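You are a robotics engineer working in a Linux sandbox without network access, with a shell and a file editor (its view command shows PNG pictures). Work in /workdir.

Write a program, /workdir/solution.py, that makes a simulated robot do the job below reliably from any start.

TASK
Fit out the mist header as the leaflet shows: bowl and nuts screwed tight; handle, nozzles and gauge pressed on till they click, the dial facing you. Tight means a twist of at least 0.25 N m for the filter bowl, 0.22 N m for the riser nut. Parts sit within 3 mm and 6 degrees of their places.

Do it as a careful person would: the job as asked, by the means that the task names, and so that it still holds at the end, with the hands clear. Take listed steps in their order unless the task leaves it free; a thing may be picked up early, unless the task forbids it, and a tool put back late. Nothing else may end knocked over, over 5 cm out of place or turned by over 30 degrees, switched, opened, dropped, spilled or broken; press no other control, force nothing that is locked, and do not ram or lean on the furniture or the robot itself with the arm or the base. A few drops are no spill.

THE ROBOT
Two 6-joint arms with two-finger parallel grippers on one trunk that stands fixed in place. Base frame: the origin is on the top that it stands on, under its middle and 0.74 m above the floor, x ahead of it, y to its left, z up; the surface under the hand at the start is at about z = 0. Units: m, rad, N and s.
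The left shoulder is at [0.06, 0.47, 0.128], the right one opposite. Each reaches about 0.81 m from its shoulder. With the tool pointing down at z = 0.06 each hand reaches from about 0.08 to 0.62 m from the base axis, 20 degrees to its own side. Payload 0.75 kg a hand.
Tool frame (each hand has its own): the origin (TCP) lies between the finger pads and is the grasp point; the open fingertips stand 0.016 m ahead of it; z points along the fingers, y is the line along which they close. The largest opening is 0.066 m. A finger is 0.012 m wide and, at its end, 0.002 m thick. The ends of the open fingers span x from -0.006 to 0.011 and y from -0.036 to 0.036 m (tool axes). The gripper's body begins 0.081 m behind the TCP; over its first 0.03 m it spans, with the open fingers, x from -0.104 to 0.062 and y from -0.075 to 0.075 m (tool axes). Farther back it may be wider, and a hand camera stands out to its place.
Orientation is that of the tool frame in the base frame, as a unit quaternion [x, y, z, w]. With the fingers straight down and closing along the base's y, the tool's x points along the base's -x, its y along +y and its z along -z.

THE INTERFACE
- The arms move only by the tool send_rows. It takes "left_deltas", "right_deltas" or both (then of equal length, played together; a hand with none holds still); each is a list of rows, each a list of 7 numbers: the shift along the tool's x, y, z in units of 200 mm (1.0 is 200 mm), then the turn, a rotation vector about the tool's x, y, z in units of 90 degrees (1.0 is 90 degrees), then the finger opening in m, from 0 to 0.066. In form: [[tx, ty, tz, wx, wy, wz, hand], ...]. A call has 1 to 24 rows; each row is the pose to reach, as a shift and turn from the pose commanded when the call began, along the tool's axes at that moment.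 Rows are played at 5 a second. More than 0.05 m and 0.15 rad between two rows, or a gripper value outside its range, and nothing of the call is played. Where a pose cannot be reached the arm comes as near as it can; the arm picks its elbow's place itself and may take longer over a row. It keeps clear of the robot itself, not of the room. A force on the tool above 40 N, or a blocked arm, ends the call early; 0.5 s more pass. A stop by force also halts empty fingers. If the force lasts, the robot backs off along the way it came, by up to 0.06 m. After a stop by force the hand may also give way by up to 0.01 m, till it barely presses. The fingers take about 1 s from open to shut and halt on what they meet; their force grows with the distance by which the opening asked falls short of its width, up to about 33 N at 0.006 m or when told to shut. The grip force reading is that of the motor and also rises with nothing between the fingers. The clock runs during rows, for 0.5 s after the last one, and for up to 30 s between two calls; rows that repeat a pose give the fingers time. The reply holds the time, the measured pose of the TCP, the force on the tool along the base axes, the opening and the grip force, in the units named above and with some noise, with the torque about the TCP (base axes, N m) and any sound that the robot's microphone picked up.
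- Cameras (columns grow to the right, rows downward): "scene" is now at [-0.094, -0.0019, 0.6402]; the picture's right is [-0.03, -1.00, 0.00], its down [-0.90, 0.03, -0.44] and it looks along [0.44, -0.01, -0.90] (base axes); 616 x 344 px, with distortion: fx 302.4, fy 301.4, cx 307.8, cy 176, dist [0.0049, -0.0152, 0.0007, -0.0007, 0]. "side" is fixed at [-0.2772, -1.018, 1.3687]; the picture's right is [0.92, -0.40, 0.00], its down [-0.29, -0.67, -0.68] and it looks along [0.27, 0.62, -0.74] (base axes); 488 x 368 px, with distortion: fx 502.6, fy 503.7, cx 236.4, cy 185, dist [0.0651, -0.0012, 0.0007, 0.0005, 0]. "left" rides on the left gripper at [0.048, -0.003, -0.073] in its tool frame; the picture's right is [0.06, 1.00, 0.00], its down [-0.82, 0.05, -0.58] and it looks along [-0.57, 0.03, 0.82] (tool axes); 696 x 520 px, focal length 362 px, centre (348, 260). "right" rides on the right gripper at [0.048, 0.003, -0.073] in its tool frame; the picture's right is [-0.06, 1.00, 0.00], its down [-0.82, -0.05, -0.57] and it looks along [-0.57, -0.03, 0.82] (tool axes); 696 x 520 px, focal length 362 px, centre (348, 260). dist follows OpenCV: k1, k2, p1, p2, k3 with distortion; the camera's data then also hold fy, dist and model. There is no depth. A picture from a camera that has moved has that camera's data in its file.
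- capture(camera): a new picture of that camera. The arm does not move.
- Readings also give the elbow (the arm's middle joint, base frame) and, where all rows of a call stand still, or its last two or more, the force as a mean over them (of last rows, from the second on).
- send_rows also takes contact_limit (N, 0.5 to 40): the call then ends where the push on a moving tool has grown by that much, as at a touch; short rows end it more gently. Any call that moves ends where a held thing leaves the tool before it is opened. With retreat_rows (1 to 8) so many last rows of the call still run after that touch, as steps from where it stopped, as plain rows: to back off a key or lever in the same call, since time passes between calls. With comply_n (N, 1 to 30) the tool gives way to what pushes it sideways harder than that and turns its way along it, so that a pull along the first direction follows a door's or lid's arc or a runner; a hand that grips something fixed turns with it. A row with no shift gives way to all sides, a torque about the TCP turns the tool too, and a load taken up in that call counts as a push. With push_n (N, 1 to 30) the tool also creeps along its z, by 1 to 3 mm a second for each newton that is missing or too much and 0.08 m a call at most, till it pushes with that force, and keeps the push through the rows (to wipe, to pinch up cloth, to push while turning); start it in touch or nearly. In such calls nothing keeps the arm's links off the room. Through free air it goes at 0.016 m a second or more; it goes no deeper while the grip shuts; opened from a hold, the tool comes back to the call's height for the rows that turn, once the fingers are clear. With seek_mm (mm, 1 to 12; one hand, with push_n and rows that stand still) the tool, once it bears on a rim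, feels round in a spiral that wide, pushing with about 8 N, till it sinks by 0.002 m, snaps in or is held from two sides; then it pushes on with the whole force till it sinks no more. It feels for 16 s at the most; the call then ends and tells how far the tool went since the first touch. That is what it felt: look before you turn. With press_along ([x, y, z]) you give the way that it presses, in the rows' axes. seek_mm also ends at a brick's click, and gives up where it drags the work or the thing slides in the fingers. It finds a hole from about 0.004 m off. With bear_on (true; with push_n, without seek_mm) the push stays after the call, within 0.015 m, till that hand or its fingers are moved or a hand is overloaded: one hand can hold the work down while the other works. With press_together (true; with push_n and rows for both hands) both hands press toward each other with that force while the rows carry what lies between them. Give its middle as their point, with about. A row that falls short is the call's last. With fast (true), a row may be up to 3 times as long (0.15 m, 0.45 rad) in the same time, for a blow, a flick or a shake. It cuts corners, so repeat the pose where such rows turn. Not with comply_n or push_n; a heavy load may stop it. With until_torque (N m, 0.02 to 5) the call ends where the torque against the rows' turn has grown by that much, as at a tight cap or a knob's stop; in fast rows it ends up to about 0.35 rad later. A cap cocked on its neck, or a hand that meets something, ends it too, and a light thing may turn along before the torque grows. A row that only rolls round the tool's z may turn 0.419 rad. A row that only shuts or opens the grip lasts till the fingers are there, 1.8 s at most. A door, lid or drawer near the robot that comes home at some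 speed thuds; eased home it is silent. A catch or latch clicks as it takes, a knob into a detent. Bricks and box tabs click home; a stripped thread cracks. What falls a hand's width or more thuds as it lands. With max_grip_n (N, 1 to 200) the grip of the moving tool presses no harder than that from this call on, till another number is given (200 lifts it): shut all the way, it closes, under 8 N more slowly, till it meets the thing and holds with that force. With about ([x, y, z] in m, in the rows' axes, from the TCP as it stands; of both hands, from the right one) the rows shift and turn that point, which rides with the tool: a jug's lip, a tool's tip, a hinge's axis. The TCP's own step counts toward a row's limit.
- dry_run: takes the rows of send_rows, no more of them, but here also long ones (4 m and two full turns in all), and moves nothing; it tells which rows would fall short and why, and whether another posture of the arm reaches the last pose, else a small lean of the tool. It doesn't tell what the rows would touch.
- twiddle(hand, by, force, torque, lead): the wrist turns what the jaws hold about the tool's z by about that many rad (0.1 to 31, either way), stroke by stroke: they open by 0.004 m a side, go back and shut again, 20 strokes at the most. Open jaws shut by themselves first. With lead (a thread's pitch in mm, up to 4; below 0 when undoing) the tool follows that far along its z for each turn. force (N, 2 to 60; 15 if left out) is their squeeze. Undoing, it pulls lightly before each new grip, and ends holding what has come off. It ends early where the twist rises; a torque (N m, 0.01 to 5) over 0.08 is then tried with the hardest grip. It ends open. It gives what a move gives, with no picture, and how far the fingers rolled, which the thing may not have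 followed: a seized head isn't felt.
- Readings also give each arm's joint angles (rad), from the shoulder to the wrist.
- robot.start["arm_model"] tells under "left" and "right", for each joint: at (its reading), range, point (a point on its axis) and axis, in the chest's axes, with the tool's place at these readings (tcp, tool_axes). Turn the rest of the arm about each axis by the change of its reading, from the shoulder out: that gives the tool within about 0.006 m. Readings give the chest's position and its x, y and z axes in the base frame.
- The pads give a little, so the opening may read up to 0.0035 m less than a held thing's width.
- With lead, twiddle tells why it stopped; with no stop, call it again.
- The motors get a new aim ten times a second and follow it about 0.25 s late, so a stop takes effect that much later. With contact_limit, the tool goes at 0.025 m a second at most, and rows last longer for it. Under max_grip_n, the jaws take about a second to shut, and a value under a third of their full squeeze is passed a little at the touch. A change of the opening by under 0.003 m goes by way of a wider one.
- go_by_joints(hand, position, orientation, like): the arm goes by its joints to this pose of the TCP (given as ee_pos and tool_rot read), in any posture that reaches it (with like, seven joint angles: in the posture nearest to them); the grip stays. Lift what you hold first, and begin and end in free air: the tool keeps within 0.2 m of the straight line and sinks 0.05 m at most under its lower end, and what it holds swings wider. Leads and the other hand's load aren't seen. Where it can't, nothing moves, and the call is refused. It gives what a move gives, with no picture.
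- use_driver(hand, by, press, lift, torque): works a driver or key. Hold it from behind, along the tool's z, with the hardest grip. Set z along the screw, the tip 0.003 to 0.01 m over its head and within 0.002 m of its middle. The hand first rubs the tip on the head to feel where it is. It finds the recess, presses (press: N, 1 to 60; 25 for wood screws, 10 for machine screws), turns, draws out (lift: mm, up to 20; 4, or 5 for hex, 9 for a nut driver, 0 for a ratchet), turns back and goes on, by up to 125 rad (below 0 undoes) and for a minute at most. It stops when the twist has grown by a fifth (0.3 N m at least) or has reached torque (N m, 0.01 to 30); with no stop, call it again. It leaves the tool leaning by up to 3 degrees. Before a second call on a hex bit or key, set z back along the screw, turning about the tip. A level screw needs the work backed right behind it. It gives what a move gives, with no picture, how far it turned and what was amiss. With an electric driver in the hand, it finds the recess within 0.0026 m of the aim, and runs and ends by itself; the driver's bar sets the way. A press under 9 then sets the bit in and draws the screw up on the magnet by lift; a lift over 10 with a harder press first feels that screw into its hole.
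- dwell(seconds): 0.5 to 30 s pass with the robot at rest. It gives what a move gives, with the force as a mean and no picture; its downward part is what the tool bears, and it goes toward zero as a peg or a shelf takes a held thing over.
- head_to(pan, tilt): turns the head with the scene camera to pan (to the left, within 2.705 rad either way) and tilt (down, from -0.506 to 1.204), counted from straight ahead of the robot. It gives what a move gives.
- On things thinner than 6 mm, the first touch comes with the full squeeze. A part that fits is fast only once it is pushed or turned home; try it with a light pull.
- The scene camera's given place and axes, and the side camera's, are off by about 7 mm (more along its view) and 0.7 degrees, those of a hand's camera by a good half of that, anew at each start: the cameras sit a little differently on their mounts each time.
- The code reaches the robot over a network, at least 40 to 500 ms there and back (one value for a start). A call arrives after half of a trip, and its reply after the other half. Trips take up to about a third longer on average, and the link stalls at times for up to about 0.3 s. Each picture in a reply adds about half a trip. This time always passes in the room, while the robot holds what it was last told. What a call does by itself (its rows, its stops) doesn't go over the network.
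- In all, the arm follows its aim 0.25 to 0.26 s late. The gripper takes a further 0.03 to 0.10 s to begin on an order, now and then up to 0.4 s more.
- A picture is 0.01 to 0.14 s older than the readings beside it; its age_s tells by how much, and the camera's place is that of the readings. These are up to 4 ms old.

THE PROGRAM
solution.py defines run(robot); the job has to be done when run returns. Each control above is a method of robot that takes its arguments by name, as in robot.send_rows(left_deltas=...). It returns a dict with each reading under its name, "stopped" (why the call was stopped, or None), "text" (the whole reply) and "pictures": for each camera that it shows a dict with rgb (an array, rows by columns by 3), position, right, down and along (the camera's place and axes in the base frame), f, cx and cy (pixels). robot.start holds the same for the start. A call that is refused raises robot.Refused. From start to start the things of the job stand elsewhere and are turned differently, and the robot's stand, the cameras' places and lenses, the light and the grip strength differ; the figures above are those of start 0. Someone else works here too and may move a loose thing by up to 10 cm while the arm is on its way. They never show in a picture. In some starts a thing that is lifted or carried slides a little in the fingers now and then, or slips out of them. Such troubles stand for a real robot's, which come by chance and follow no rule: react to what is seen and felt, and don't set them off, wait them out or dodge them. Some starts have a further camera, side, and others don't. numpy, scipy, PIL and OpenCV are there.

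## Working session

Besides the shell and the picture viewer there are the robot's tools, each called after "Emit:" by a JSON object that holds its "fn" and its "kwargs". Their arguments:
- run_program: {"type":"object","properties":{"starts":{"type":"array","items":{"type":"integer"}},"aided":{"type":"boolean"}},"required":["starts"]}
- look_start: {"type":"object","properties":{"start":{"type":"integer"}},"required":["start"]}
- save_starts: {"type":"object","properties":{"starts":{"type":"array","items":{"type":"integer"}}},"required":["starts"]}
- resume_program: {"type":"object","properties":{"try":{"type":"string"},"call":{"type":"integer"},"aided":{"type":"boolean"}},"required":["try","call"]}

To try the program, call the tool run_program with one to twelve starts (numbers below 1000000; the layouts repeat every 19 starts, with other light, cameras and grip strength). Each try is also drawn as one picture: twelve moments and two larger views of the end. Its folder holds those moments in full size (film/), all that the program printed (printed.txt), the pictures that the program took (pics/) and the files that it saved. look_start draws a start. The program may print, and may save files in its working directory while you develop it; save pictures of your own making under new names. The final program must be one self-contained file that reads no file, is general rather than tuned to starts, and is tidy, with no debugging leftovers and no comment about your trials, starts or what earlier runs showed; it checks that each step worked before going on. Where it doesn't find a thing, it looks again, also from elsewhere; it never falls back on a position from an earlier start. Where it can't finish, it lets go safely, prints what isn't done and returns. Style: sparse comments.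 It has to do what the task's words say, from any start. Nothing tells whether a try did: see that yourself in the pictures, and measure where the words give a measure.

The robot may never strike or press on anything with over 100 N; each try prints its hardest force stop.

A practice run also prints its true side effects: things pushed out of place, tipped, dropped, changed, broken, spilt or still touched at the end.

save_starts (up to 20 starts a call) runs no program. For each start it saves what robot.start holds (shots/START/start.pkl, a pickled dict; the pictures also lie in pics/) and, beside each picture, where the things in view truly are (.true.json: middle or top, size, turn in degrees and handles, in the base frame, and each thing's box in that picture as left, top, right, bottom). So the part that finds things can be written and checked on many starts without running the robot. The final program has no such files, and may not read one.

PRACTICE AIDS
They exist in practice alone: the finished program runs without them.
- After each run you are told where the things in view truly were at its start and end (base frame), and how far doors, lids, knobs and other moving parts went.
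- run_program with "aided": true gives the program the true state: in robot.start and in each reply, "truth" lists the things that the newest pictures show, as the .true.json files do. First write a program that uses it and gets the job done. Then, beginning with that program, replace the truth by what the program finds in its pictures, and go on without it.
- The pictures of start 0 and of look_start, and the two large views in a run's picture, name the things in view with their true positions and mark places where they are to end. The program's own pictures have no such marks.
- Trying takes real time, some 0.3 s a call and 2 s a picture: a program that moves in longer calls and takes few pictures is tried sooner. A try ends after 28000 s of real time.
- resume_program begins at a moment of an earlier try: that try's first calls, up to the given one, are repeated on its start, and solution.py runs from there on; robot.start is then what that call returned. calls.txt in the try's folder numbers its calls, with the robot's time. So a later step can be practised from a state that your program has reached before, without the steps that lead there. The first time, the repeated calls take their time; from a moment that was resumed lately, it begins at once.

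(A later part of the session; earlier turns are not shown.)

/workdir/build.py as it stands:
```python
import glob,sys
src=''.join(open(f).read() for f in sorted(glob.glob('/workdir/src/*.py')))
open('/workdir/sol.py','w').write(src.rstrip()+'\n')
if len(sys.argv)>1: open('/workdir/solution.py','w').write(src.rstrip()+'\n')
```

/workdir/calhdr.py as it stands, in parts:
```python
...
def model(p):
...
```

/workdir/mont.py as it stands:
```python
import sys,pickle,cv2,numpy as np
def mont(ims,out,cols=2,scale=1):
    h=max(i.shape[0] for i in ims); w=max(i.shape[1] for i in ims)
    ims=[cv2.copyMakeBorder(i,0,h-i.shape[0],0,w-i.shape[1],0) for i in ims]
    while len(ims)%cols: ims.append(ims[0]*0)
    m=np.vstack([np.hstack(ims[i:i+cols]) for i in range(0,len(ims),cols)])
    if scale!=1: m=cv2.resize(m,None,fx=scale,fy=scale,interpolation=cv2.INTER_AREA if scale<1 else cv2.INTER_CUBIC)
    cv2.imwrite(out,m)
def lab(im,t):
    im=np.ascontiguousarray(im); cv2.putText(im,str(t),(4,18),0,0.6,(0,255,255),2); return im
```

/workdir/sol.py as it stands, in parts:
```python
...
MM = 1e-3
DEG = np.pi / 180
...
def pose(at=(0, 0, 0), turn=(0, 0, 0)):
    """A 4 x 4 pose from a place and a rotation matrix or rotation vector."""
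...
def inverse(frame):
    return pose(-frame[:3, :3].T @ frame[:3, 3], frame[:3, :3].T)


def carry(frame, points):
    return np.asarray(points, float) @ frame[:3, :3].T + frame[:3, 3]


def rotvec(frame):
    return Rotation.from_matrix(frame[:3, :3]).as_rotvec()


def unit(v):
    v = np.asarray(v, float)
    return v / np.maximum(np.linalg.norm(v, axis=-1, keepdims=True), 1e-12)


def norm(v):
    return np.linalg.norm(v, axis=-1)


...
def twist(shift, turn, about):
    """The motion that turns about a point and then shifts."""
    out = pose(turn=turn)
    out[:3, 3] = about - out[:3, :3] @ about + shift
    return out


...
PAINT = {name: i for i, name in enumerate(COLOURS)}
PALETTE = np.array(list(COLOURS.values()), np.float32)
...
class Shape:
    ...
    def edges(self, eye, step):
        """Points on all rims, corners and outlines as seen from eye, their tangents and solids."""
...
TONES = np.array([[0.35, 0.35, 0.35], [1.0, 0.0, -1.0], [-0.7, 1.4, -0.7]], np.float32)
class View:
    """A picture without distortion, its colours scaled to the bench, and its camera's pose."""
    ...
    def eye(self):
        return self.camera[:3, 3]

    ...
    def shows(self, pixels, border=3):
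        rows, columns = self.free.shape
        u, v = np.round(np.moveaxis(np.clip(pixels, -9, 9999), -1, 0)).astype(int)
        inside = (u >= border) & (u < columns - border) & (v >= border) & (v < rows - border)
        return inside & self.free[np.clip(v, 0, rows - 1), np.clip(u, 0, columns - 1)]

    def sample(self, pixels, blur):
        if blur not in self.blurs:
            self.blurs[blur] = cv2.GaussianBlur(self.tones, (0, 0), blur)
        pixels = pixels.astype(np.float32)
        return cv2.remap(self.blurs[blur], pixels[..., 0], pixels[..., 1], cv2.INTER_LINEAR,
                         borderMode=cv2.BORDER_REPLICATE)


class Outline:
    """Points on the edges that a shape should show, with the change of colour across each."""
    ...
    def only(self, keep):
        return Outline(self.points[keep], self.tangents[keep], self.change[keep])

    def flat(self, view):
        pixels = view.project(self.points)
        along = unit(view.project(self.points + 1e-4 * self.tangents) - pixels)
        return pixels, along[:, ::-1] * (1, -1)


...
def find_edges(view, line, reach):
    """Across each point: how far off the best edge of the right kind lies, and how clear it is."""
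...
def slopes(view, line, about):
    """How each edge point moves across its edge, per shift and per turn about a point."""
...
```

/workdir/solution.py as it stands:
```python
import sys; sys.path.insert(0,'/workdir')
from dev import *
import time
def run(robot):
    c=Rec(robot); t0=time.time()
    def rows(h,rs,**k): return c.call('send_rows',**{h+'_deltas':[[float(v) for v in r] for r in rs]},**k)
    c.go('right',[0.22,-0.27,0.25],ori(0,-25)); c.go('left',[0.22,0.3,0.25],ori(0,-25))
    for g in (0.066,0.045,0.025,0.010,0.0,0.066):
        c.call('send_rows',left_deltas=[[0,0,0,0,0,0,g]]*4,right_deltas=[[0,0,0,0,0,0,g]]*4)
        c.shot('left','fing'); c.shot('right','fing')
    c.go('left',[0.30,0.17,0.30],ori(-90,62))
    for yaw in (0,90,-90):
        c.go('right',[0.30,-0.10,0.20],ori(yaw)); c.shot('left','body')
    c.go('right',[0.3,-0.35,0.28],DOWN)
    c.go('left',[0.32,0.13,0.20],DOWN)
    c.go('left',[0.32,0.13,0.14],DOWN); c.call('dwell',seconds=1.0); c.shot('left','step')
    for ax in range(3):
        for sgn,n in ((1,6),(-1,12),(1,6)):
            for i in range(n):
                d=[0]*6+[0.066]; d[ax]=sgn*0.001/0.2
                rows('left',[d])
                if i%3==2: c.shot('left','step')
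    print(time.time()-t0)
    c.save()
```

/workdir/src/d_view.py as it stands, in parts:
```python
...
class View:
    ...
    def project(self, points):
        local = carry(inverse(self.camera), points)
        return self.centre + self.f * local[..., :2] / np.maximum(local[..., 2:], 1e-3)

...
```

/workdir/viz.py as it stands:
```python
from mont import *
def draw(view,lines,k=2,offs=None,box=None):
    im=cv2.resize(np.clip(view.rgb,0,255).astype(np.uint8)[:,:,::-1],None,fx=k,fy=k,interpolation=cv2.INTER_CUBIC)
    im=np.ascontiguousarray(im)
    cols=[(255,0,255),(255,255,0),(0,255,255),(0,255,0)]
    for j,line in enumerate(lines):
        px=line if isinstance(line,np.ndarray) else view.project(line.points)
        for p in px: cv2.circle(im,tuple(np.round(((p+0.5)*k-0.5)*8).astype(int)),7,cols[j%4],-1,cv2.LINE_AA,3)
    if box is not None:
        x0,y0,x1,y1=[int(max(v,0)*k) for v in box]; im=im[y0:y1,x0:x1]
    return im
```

```bash
cd /workdir; python3 -c "
from mont import *
from scipy.spatial.transform import Rotation as R
np.set_printoptions(linewidth=200,suppress=True)
d=pickle.load(open('runs/004_start0/rec.pkl','rb')); S=d['shots']
ims=[S[i]['rgb'][:,:,::-1].copy() for i in (0,4,8,12,13,14)]
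ims=[np.clip(255*(i/255.)**0.6,0,255).astype(np.uint8) for i in ims]
mont(ims[:3]+[i[::-1,::-1] for i in ims[3:]],'view/a.png',3)
for st in (0,19):
  d=pickle.load(open(f'runs/004_start{st}/rec.pkl','rb'))
  C=[c for c in d['calls'] if c[0]=='send_rows'][6:]
  P=np.array([c[2]['left_ee_pos'] for c in C])*1000-[320,130,140]
  for a in range(3): print(st,'xyz'[a],np.round(P[24*a:24*a+24,a],1))
  print(np.round(P[:24,1],1)); print(np.round(P[:24,2],1))
for s in S[:12:2]+S[15:22]:
    h=s['cam'];st=s['state'];Q=R.from_quat(st[h+'_tool_rot']); print(np.round(Q.inv().apply(s['position']-st[h+'_ee_pos'])*1000,1),st[h+'_finger_gap'],end=' ')
"
```

```text
0 x [ 0.7  0.  -0.9 -2.6 -3.4 -4.5 -4.6 -4.8 -4.8 -4.7 -4.7 -4.2 -4.  -2.4 -2.1 -0.6  0.9  1.3  1.4  1.6  1.7  1.7  1.7  1.6]
0 y [ 2.1  2.7  3.3  4.4  4.7  5.4  5.5  5.6  5.6  5.7  5.4  4.3  3.3  2.4  1.8  0.5 -0.4 -1.4 -1.6 -1.7 -1.8 -1.9 -1.7 -1. ]
0 z [-11.2 -11.3 -12.5 -12.7 -13.3 -15.7 -15.8 -15.8 -15.6 -15.3 -15.1 -13.8 -13.4 -13.  -12.4 -10.5 -10.   -8.6  -8.2  -8.2  -8.1  -8.   -8.   -8.3]
[1.5 1.3 2.  1.7 1.4 1.3 1.3 1.5 1.5 1.5 1.4 1.8 1.9 2.1 2.1 2.1 2.  2.1 2.1 1.9 1.8 1.8 1.8 1.9]
[-3.3 -4.2 -6.3 -7.  -7.9 -8.3 -8.5 -8.5 -8.5 -8.5 -8.5 -8.5 -8.3 -8.  -7.9 -7.8 -7.8 -7.8 -7.7 -7.7 -7.7 -7.8 -7.8 -7.9]
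19 x [ 0.2 -0.3 -1.7 -2.2 -3.  -4.1 -4.6 -4.7 -4.7 -4.7 -4.6 -4.7 -3.9 -2.3 -1.5 -1.   0.2  1.5  1.8  1.9  1.9  2.   2.3  2. ]
19 y [ 2.3  2.4  3.8  4.6  5.2  5.4  5.5  5.6  5.8  6.   6.1  5.2  4.3  3.   1.6  0.8 -0.3 -1.5 -1.4 -1.5 -1.5 -1.9 -1.8 -0.7]
19 z [-10.8 -11.4 -12.1 -12.3 -14.  -14.1 -14.2 -14.3 -14.4 -14.2 -14.  -13.8 -13.5 -12.7 -12.4 -11.5  -9.5  -9.2  -8.8  -8.6  -8.3  -8.3  -8.3  -8.3]
[1.6 1.8 1.3 1.7 1.3 1.4 1.2 1.2 1.2 1.3 1.3 1.5 2.1 1.4 2.2 1.7 2.5 2.3 2.1 2.  2.  1.8 1.5 1.4]
[-4.1 -5.3 -5.6 -6.7 -6.8 -8.  -7.9 -8.  -8.  -8.1 -8.1 -8.  -7.9 -7.8 -7.6 -7.5 -8.2 -8.7 -8.6 -8.6 -8.6 -8.5 -8.8 -8.8]
[ 47.   -4.  -72.8] 0.0659 [ 46.7  -4.2 -72.6] 0.0449 [ 46.7  -4.3 -73. ] 0.0251 [ 46.8  -3.9 -73. ] 0.0099 [ 46.9  -4.5 -72.7] 0.0 [ 47.   -4.4 -72.6] 0.0659 [ 47.   -4.6 -72.1] 0.0659 [ 47.5  -4.5 -72.6] 0.0659 [ 47.3  -4.1 -72.4] 0.0659 [ 47.2  -4.1 -72.6] 0.0659 [ 46.8  -4.4 -72.7] 0.0659 [ 47.1  -4.2 -72.5] 0.0659 [ 47.   -3.9 -72.6] 0.0659 
```

View /workdir/view/a.png

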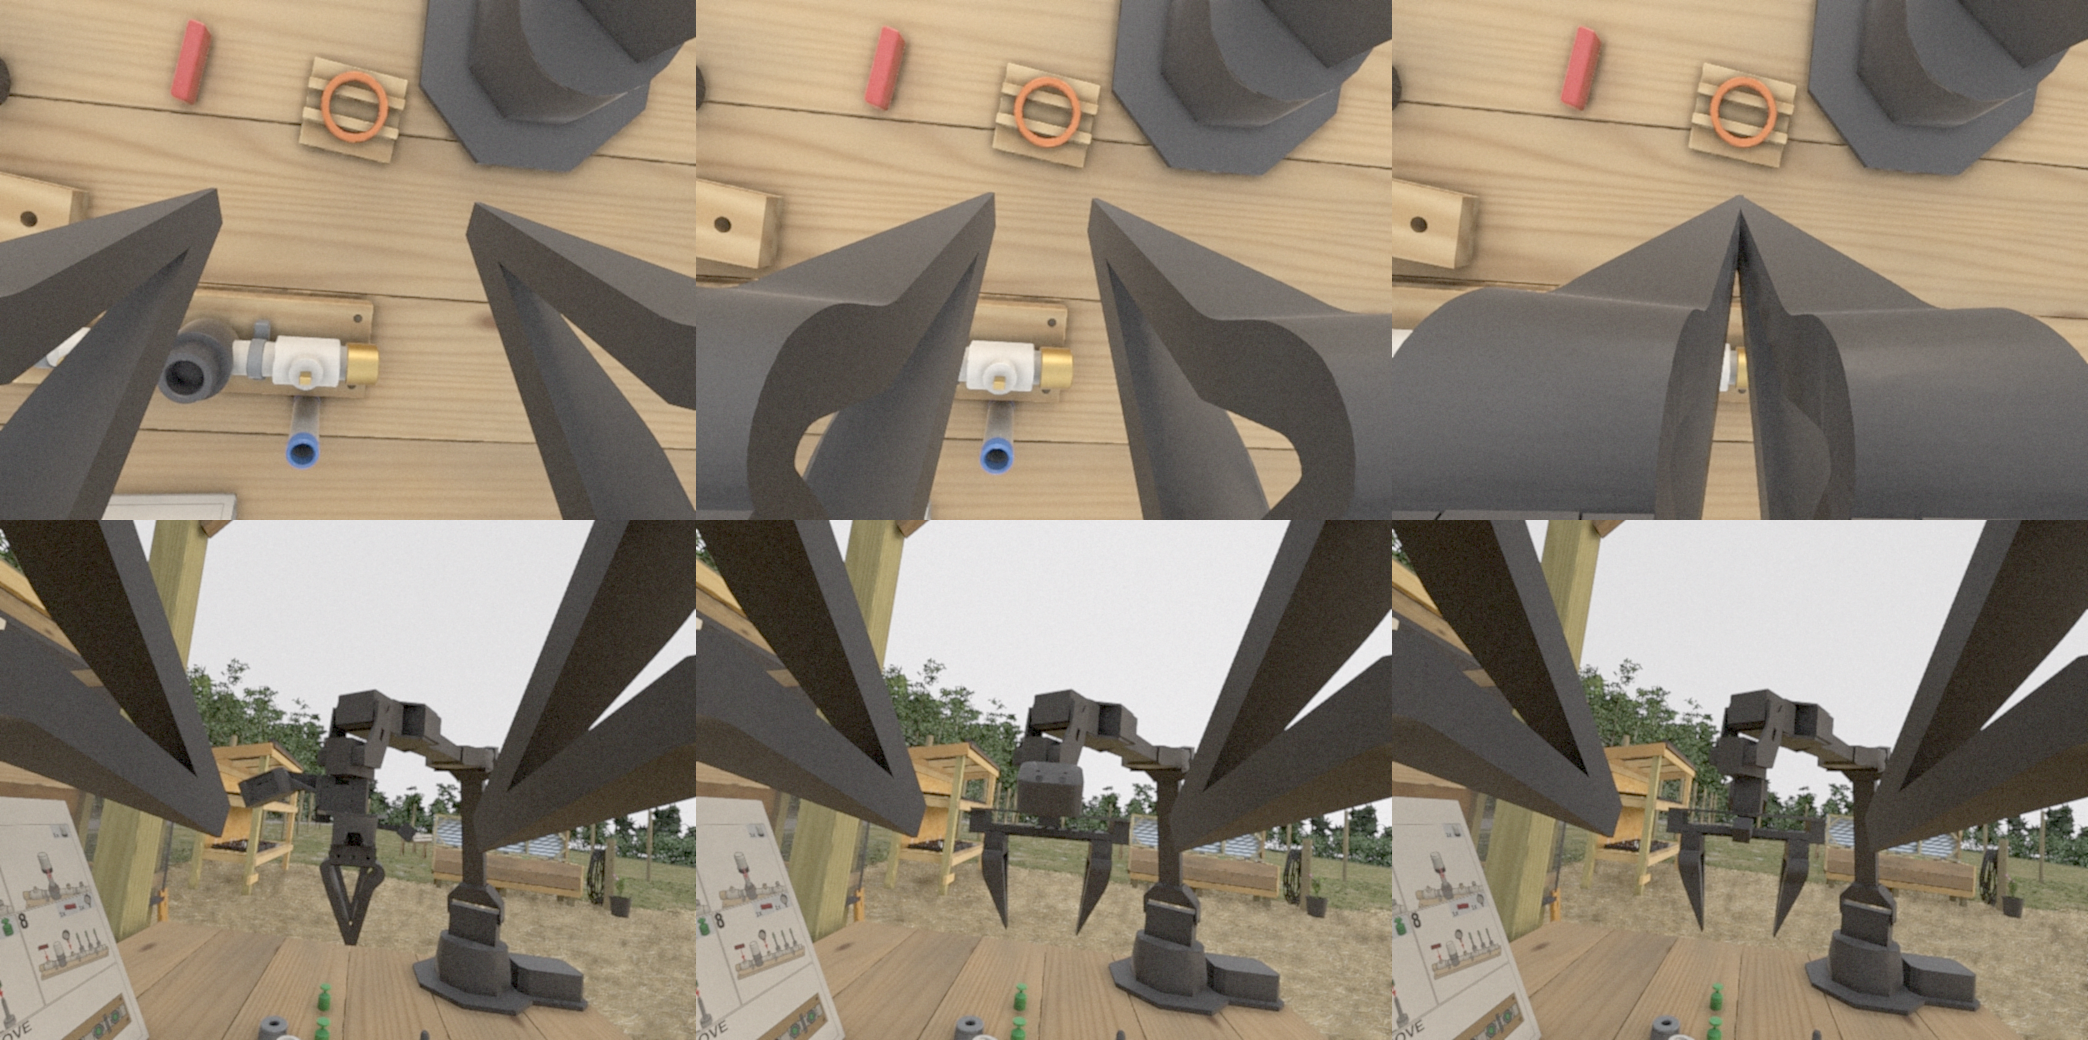

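```bash
cd /workdir; cat > src/f_kin.py <<'E'
# ---------------------------------------------------------------- kinematics

class Chain:
    """The six joints of one arm, from robot.start["arm_model"], in the base frame."""

    def __init__(self, model, chest):
        self.used = [i for i, axis in enumerate(model["axis"]) if norm(axis) > 0.5]
        self.zero = np.array(model["at"])[self.used]
        self.limits = np.array(model["range"])[self.used]
        self.points = np.array(model["point"])[self.used] + chest
        self.axes = unit(np.array(model["axis"])[self.used])
        turn = Rotation.from_matrix(np.array(model["tool_axes"]).T).as_matrix()
        self.tool = pose(np.array(model["tcp"]) + chest, turn)

    def forward(self, joints):
        """The tool's pose, and each joint's point and axis."""
        frame, points, axes = np.eye(4), [], []
        for point, axis, angle in zip(self.points, self.axes, joints - self.zero):
            points.append(carry(frame, point))
            axes.append(frame[:3, :3] @ axis)
            frame = frame @ twist(0, axis * angle, point)
        return frame @ self.tool, np.array(points), np.array(axes)

    def jacobian(self, joints):
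        tool, points, axes = self.forward(joints)
        return tool, np.vstack([np.cross(axes, tool[:3, 3] - points).T, axes.T])

    def solve(self, goal, joints):
        """The joint angles for a pose, beginning at joints; None if it is out of reach."""
        for _ in range(40):
            tool, jacobian = self.jacobian(joints)
            miss = gap(tool, goal)
            if norm(miss[:3]) < 1e-5 and norm(miss[3:]) < 1e-4:
                return joints
            step = np.linalg.solve(jacobian.T @ jacobian + 1e-6 * np.eye(6), jacobian.T @ miss)
            joints = np.clip(joints + step / max(1, np.abs(step).max() / 0.4), *self.limits.T)
        return None


def gap(a, b):
    """The shift and turn from pose a to pose b, along the base axes."""
    return np.r_[b[:3, 3] - a[:3, 3], rotvec(b @ inverse(a))]


def tool_pose(reading, hand):
    return pose(reading[hand + "_ee_pos"], Rotation.from_quat(reading[hand + "_tool_rot"]).as_matrix())


E
python3 build.py; cat > fr.py <<'E'
import pickle
from sol import *
import matplotlib; matplotlib.use('Agg'); import matplotlib.pyplot as plt
E
python3 -c "import matplotlib" ; cat > fr.py <<'E'
import pickle
from sol import *
np.set_printoptions(linewidth=220,suppress=True,precision=1)
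for st in (0,19):
    d=pickle.load(open(f'runs/004_start{st}/rec.pkl','rb')); s=d['start']
    ch=Chain(s['arm_model']['left'],np.array(s['chest position']))
    C=[c for c in d['calls'] if c[0]=='send_rows'][6:]
    cmd=pose([0.32,0.13,0.14],[0,np.pi,0]); out=[];df=[]
    for c in C:
        cmd=cmd@pose(np.array(c[1]['left_deltas'][0][:3])*0.2)
        q=np.array(c[2]['left_joint angles'])[ch.used]
        out.append(np.r_[ch.solve(cmd,q),q]); df.append(gap(ch.forward(q)[0],tool_pose(c[2],'left')))
    out=np.array(out)*1000
    print('fk diff',np.mean(df,0)*1000,np.std(df,0)*1000)
    for j in range(6):
        if st==0: print(j,'c',' '.join(f'{v:.0f}' for v in (out[:,j]-out[0,j])[::2]))
        print(j,'c-q',' '.join(f'{v:.0f}' for v in (out[:,j]-out[:,6+j])[::2]))
d=pickle.load(open(f'runs/003_start0/rec.pkl','rb')); s=d['start']
for c in d['calls']:
    if c[0]=='go_by_joints':
        h=c[1]['hand']; ch=Chain(s['arm_model'][h],np.array(s['chest position'])); q=np.array(c[2][h+'_joint angles'])[ch.used]
        cm=ch.solve(pose(c[1]['position'],Rotation.from_quat(c[1]['orientation']).as_matrix()),q)
        if h=='left': print(h,(cm-q)*1000,gap(ch.forward(q)[0],tool_pose(c[2],h))*1000)
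E
python3 fr.py
```

```text
fk diff [ 0.1  0.2 -0.2  0.4 -0.   0.8] [0.3 0.3 0.3 1.3 0.9 1.1]
0 c 0 4 7 7 4 -0 -4 -7 -11 -11 -7 -4 -3 -6 -9 -9 -6 -3 -0 2 5 5 2 -0 -2 -2 -2 -2 -2 -2 -2 -2 -2 -2 -2 -2
0 c-q 7 7 5 4 -2 -3 -6 -6 -5 -3 1 5 3 0 -2 -2 2 3 4 4 5 3 -0 -3 -4 -4 -4 -4 -4 -2 -2 -2 -2 -2 -2 -2
1 c 0 -4 -8 -8 -4 -0 4 8 12 12 8 4 -1 -6 -11 -11 -6 -1 5 10 15 15 10 5 3 4 6 6 4 3 1 -0 -1 -1 -0 1
1 c-q -11 -15 -19 -19 -15 -11 -9 -6 -9 -9 -13 -17 -22 -27 -32 -27 -22 -17 -12 -10 -10 -11 -16 -22 -23 -22 -20 -20 -21 -22 -24 -25 -25 -25 -23 -22
2 c 0 6 12 12 6 0 -6 -12 -18 -18 -12 -6 1 8 16 16 8 1 -7 -14 -22 -22 -14 -7 -1 4 9 9 4 -1 -5 -10 -15 -15 -10 -5
2 c-q 4 1 1 -1 -6 -12 -16 -17 -14 -12 -6 -0 3 2 3 -1 -9 -14 -12 -14 -13 -9 -2 4 1 1 3 -6 -11 -16 -16 -16 -14 -9 -4 0
3 c 0 0 0 0 0 -0 -0 -0 -0 -0 -0 -0 -0 -0 -0 -0 -0 -0 -0 0 0 0 0 -0 -0 0 0 0 0 -0 -0 -0 -0 -0 -0 -0
3 c-q -1 -1 -1 -1 -1 -1 -1 -1 -1 -1 -1 -1 -1 -1 -1 -1 -1 -1 -1 -1 -1 -1 -1 -1 -1 -1 -1 -1 -1 -1 1 1 1 1 1 1
4 c 0 -2 -4 -4 -2 -0 2 4 6 6 4 2 -0 -3 -5 -5 -3 -0 2 5 7 7 5 2 -2 -8 -14 -14 -8 -2 4 10 16 16 10 4
4 c-q -7 -4 -5 -3 -3 -2 -1 -1 -3 -3 -3 -5 -5 -4 -5 -5 -2 -2 -2 -2 -2 -3 -5 -4 -4 -4 -7 -0 -3 0 -1 1 -0 -6 -5 -6
5 c 0 4 7 7 4 -0 -4 -7 -11 -11 -7 -4 -3 -6 -9 -9 -6 -3 -0 2 5 5 2 -0 -2 -2 -2 -2 -2 -2 -2 -2 -2 -2 -2 -2
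5 c-q 4 2 3 1 -3 -6 -8 -9 -8 -6 -2 2 2 -1 -3 -3 -1 2 2 1 2 1 -2 -5 -6 -6 -6 -6 -6 -6 -6 -5 -5 -5 -5 -5
fk diff [0.  0.1 0.  0.6 0.1 0.1] [0.3 0.2 0.3 0.8 0.9 1. ]
0 c-q 5 5 7 4 0 -3 -6 -4 -4 -2 1 5 3 1 -2 -0 3 3 6 6 5 3 0 -3 -4 -2 -2 -2 -2 -2 -2 -2 -2 -2 -2 -2
1 c-q -7 -11 -15 -15 -11 -7 -5 -5 -4 -9 -13 -17 -21 -27 -25 -25 -19 -13 -8 -4 -5 -10 -15 -20 -22 -21 -17 -17 -19 -20 -22 -21 -22 -22 -20 -19
2 c-q -3 -2 -2 -5 -11 -17 -21 -20 -20 -17 -12 -6 -4 -5 -5 -8 -15 -23 -22 -22 -22 -15 -5 0 -1 -3 -5 -6 -11 -15 -20 -22 -18 -16 -10 -6
3 c-q -2 -2 -2 -2 -1 -1 -1 -1 -1 -1 -1 -1 -1 -1 -1 -1 -1 -1 -1 -1 -1 -1 -1 -1 -1 -1 -1 -1 -1 -1 -1 -1 -1 -1 -1 -1
4 c-q 2 2 2 2 4 6 6 3 5 5 3 4 1 3 2 4 4 3 4 6 6 2 -1 1 2 0 3 3 5 5 6 5 2 2 2 3
5 c-q 6 5 6 3 -0 -4 -5 -4 -3 -1 2 6 5 2 -1 -1 2 5 7 5 4 4 1 -2 -3 -3 -3 -3 -3 -3 -3 -3 -3 -3 -3 -3
left [-4.9 -4.5 -1.8  0.7  0.4 -1.9] [-0.2  0.   0.1 -0.7  0.3 -0.8]
left [  3.6  -6.8 -20.    0.7   0.8   7.6] [-0.3 -0.3  0.3 -1.5 -0.6 -1.8]
left [  2.4  -9.5 -18.    0.7  -0.6   7.6] [ 0.5  0.3 -0.3 -0.8 -1.2  1.1]
left [  4.4 -20.    4.4 -10.5  -7.4   8.8] [-0.1  0.3 -0.3 -1.1 -0.5  1.1]
left [  6.   -3.4 -19.7  -3.1   4.6   6.3] [-0.1 -0.1  0.1 -0.6  0.5 -1. ]
left [ -2.2 -25.3 -14.9   2.7   0.2  -3.1] [-0.4  0.  -0.2  0.3 -0.5 -0.6]
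left [ -6.1 -20.7   2.    9.6  -5.9 -11. ] [ 0.2 -0.  -0.1  1.2  1.2 -0.6]
left [  7.  -16.5   3.   -4.  -11.4  10.1] [ 0.2  0.3 -0.1  1.1 -1.5 -1.4]
left [  8.   -4.2 -16.7  -2.3   2.9   9.1] [-0.3 -0.  -0.1 -2.   0.4 -1.2]
left [ 7.5 -9.4  1.5 -2.1 -4.3  6.3] [-0.3  0.3 -0.3 -0.4  1.4 -0.1]
left [  8.1  -0.5 -18.6  -3.    0.4  -1.5] [ 0.2  0.1 -0.5  1.8  0.   0.1]
left [ -8.1 -10.1  -0.1   8.4  -3.3  -7.1] [-0.1  0.  -0.6  1.5  0.7 -0.5]
left [  4.8   1.1 -21.7  -2.2   5.8   3.2] [-0.1 -0.1 -0.3 -0.5  0.3  0.9]
left [ 4.5 -4.8  1.   7.6 -9.7 -8.6] [ 0.1 -0.2 -0.1 -1.8 -0.1  1.2]
left [ -4.7  -2.  -20.4  -5.7   0.8   8.6] [ 0.5  0.1 -0.4 -0.3  0.8  1.4]
left [ -5.7 -15.9 -18.4   2.6   2.4   7.5] [ 0.2 -0.1  0.2 -1.2 -2.1  1.1]Traceback (most recent call last):
  File "<string>", line 1, in <module>
    import matplotlib
ModuleNotFoundError: No module named 'matplotlib'
```

```bash
cd /workdir; cat > src/e_fit.py <<'E'
def slide(view, line, reach):
    """The shift in the picture, up to reach pixels, that lays the outline best on edges."""
    step = 2.0 if reach > 12 else 1.0
    line = line.only(slice(None, None, len(line) // 250 + 1))
    pixels, normals = line.flat(view)
    run = np.arange(-reach, reach + 0.1, step)
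    shifts = np.stack(np.meshgrid(run, run), -1).reshape(-1, 2)
    spots = pixels[:, None] + shifts
    across = 1.2 * step * normals[:, None]
    change = view.sample(spots + across, 0.7 * step) - view.sample(spots - across, 0.7 * step)
    size = norm(line.change)[:, None]
    rise = np.einsum("nkc,nc->nk", change, line.change / size)
    worth = np.clip(rise / (0.5 * size), 0, 1) * (rise / (norm(change) + 1e-3)) ** 4
    worth = np.where(view.shows(spots), worth, 0.2).mean(0)
    worth *= 1 - 0.15 * (norm(shifts) / reach) ** 2
    return shifts[worth.argmax()]


class Fit:
    """A pose fitted to a picture; share is the part of the outline that lies on edges."""

    def __init__(self, frame, share=0.0, count=0, weight=None):
        self.frame, self.share, self.count, self.weight = frame, share, count, weight

    def good(self, share=0.55, count=25):
        return self.share >= share and self.count >= count


def doubt(frame, shift, turn):
    """The weight of a guess that is good to so many mm and degrees along a frame's axes."""
    axes = np.kron(np.eye(2), frame[:3, :3])
    sigma = np.r_[np.ones(3) * shift * MM, np.ones(3) * turn * DEG]
    return axes @ np.diag(sigma ** -2) @ axes.T


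def fit(view, trace, guess, weight, about=None, search=0, reaches=(6, 4, 2.5, 2)):
    """Moves a pose till the outline trace(pose) lies on the picture's edges.

    The guess holds it back with weight, as a shift and a turn about the point about.
    """
    about = guess[:3, 3] if about is None else about
    pivot = carry(inverse(guess), about)
    frame, seen = guess, np.zeros((6, 6))
    for reach in (None,) * bool(search) + tuple(reaches):
        line = trace(frame)
        if len(line) < 8:
            return Fit(guess)
        if reach is None:
            offset = line.flat(view)[1] @ slide(view, line, search)
            clear, scale = np.ones(len(line)), 1e3
        else:
            (offset, clear), scale = find_edges(view, line, reach), 0.25 * reach + 0.2
        at = carry(frame, pivot)
        slope, step = slopes(view, line, at), np.zeros(6)
        strain = np.r_[at - about, rotvec(frame @ inverse(guess))]
        for soft in (3, 2, 1.5, 1, 1):
            trust = clear / (1 + ((offset - slope @ step) / (soft * scale)) ** 2) ** 2
            trust = trust / (max(scale, 1.0) if reach else 4.0) ** 2
            seen = slope.T @ (slope * trust[:, None])
            step = np.linalg.solve(seen + weight, slope.T @ (trust * offset) - weight @ strain)
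        frame = twist(step[:3], step[3:], at) @ frame
    on_edge = (np.abs(offset - slope @ step) < 1.2) & (clear > 0.25)
    return Fit(frame, on_edge.mean(), int(on_edge.sum()), seen)


E
python3 build.py; cat > calfing.py <<'E'
import pickle,glob
from sol import *
from viz import *
np.set_printoptions(linewidth=200,suppress=True,precision=2)
def load():
    G=[]
    for st in (0,19,38):
        S=pickle.load(open(f'runs/004_start{st}/rec.pkl','rb'))['shots']
        for h in ('left','right'):
            G.append([(s,s['state'],h) for s in S if s['tag']=='fing' and s['cam']==h][:4])
    for s in range(1,19):
        d=pickle.load(open(f'shots/{s}/start.pkl','rb'))
        for h in ('left','right'): G.append([(d['pictures'][h],d,h)])
    return G
def nominal(h):
    a=np.radians(34.85); s=-1 if h=='left' else 1
    N=np.array([[0,1,0],[-np.cos(a),0,-np.sin(a)],[-np.sin(a),0,np.cos(a)]]).T
    return pose(turn=[0,0,s*np.radians(3.43)])@pose([0.048,0,-0.073],N)
def lines(p,gap_):
    A,B,C,D=p.reshape(4,3)*MM; pts=[];tan=[];ch=[]
    c=(PALETTE[0]-PALETTE[PAINT['black']])@TONES.T
    for s in (1,-1):
        for a,b,n,t0,t1 in ((C,A,40,0,.95),(A,B,8,.15,.85),(B,D,40,.04,1)):
            t=np.linspace(t0,t1,n)[:,None]; P=(a+t*(b-a)+[0,gap_/2,0])*[1,s,1]
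            pts.append(P); tan.append(np.tile(unit((b-a)*[1,s,1])*s,(n,1))); ch.append(np.tile(-c,(n,1)))
    return Outline(np.vstack(pts),np.vstack(tan),np.vstack(ch))
if __name__=='__main__':
    G=load(); V=[]
    for g in G:
        vs=[]
        for pic,st,h in g:
            v=View(pic); v.camera=nominal(h); vs.append((v,st[h+'_finger_gap']))
        V.append(vs)
    p=np.array([4,0.5,16, -4,0,16, 14,10,-15, -18,1,-35.])
    ims=[draw(v,[lines(p,g)],1) for vs in V[:2] for v,g in vs[::3]]
    mont(ims,'view/a.png',2)
E
python3 calfing.py
```

```text
(no output)
```

View /workdir/view/a.png

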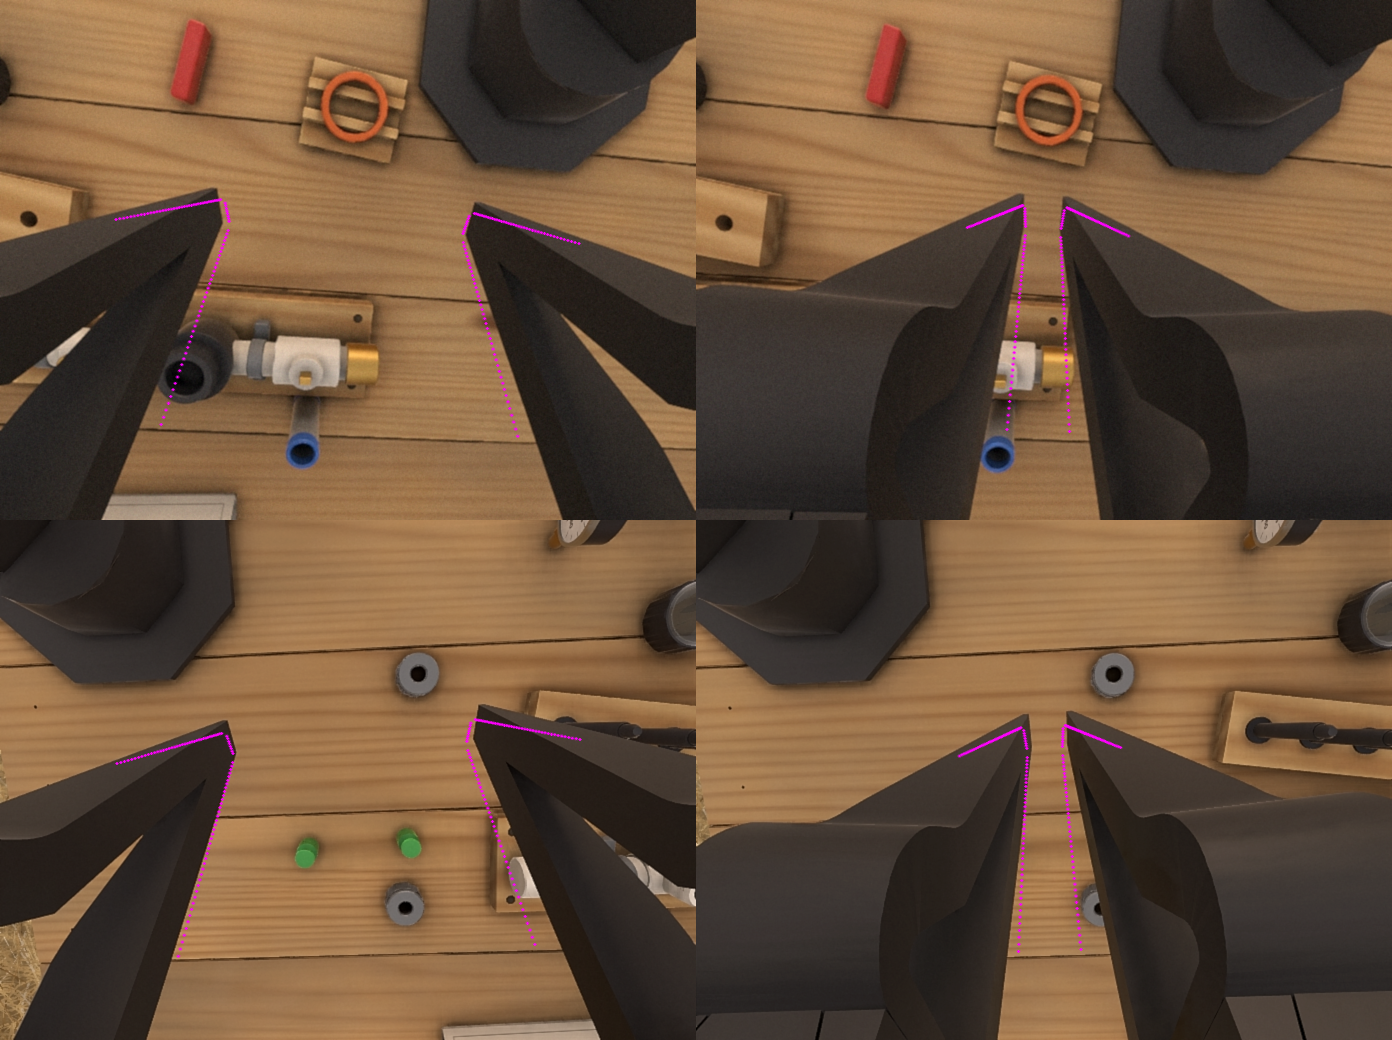

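```bash
cd /workdir; cat > calfing2.py <<'E'
from calfing import *
from scipy.optimize import least_squares
from scipy.sparse import lil_matrix
G=load(); V=[]
for g in G:
    vs=[]
    for pic,st,h in g:
        v=View(pic); v.camera=nominal(h); vs.append((v,st[h+'_finger_gap']))
    V.append(vs)
p=np.array([5,0.3,16, -5,0,16, 14,16,-15, -18,3.5,-35.])
F=[]
for vs in V:
    v,g=vs[0]; f=fit(v,lambda T:lines(p,g).at(T),np.eye(4),doubt(np.eye(4),3,0.5),about=v.eye,search=30,reaches=(14,10,6)); F.append(np.r_[carry(f.frame,v.eye)-v.eye,rotvec(f.frame)]/MM)
F=np.array(F); n=len(V)
for reach in (14,10,6,4,2.5,2):
    obs=[]
    for vs,c in zip(V,F):
        for v,g in vs:
            L=lines(p,g).at(twist(c[:3]*MM,c[3:]*MM,v.eye)); o,w=find_edges(v,L,reach); px,nr=L.flat(v); obs.append((px+nr*o[:,None],nr,w))
    def res(x):
        r=[];k=0;pp=x[:12]
        for vs,c in zip(V,x[12:].reshape(-1,6)):
            for v,g in vs:
                e,nr,w=obs[k];k+=1
                r.append(((v.project(lines(pp,g).at(twist(c[:3]*MM,c[3:]*MM,v.eye)).points)-e)*nr).sum(1)*np.sqrt(w)/max(1,reach/3))
            r.append(c/np.array([2.5,2.5,2.5,5,5,5]))
        r.append([(pp[2]-16)*10,(pp[5]-16)*10,(pp[8]+15)*10,(pp[11]+35)*10,pp[4]*1])
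        return np.concatenate(r)
    x0=np.r_[p,F.ravel()]; m=len(res(x0)); sp=lil_matrix((m,len(x0))); sp[:,:12]=1; k=0
    for i,vs in enumerate(V):
        l=176*len(vs)+6; sp[k:k+l,12+6*i:18+6*i]=1; k+=l
    o=least_squares(res,x0,jac_sparsity=sp,loss='soft_l1',max_nfev=12,x_scale='jac'); p=o.x[:12]; F=o.x[12:].reshape(-1,6)
    print(reach,p,np.median(np.abs(o.fun)))
print(F[::2].mean(0),F[::2].std(0)); print(F[1::2].mean(0),F[1::2].std(0)); print(F[:10])
pickle.dump((p,F),open('fing.pkl','wb'))
ims=[draw(v,[lines(p,g).at(twist(c[:3]*MM,c[3:]*MM,v.eye))],1.5,box=(100,160,600,440)) for vs,c in zip(V[:2],F) for v,g in vs[::3]]
mont(ims,'view/a.png',2)
E
time python3 calfing2.py
```

```text
14 [  9.05  -0.02  15.98  -1.46  -0.07  16.01  15.04  13.97 -15.21 -19.77   4.93 -35.01] 0.05640166169116442
10 [  9.12   0.07  16.05  -1.24  -0.09  15.99  14.81  15.17 -15.   -19.76   5.03 -35.  ] 0.056614108879444125
6 [  9.05   0.11  16.2   -1.21  -0.09  15.95  14.77  15.31 -15.   -19.77   5.05 -35.  ] 0.07032045138429982
4 [  8.95   0.16  16.55  -1.17  -0.12  15.92  14.76  15.47 -15.   -19.87   5.1  -35.  ] 0.08448851574646078
2.5 [  8.93   0.18  16.68  -1.14  -0.13  15.91  14.76  15.56 -15.   -19.94   5.12 -35.  ] 0.10011518868807814
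2 [  8.92   0.18  16.68  -1.13  -0.14  15.91  14.74  15.57 -15.   -19.93   5.12 -35.  ] 0.09711282131747515
[ 0.6   0.56  1.33  3.56 -0.28  2.43] [3.15 2.6  3.44 4.05 4.55 7.56]
[-0.44 -1.17  1.25 -2.61 -0.4  -2.92] [2.91 2.48 4.67 2.43 6.47 8.72]
[[ 0.06  0.36 -3.98  9.17  0.91  2.11]
 [-0.95  1.19 -1.48  0.87  6.37 -6.62]
 [-0.32 -4.69  1.71  2.89  3.19  9.68]
 [-6.02  1.2   4.71  1.57  9.95 -3.72]
 [ 3.16  2.13  4.44  2.52 -5.39  0.54]
 [ 0.07  0.49  0.64 -4.55  5.22 -4.73]
 [ 4.67 -2.29  0.55  0.49  0.9   8.49]
 [-0.91 -2.8  -2.48 -2.5   3.54  1.53]
 [ 1.49  0.62  0.8   3.03 -7.12  4.7 ]
 [ 5.52 -2.84  1.09 -2.13 -3.54 -0.71]]
real	0m23.370s
user	0m29.090s
sys	0m1.413s
```

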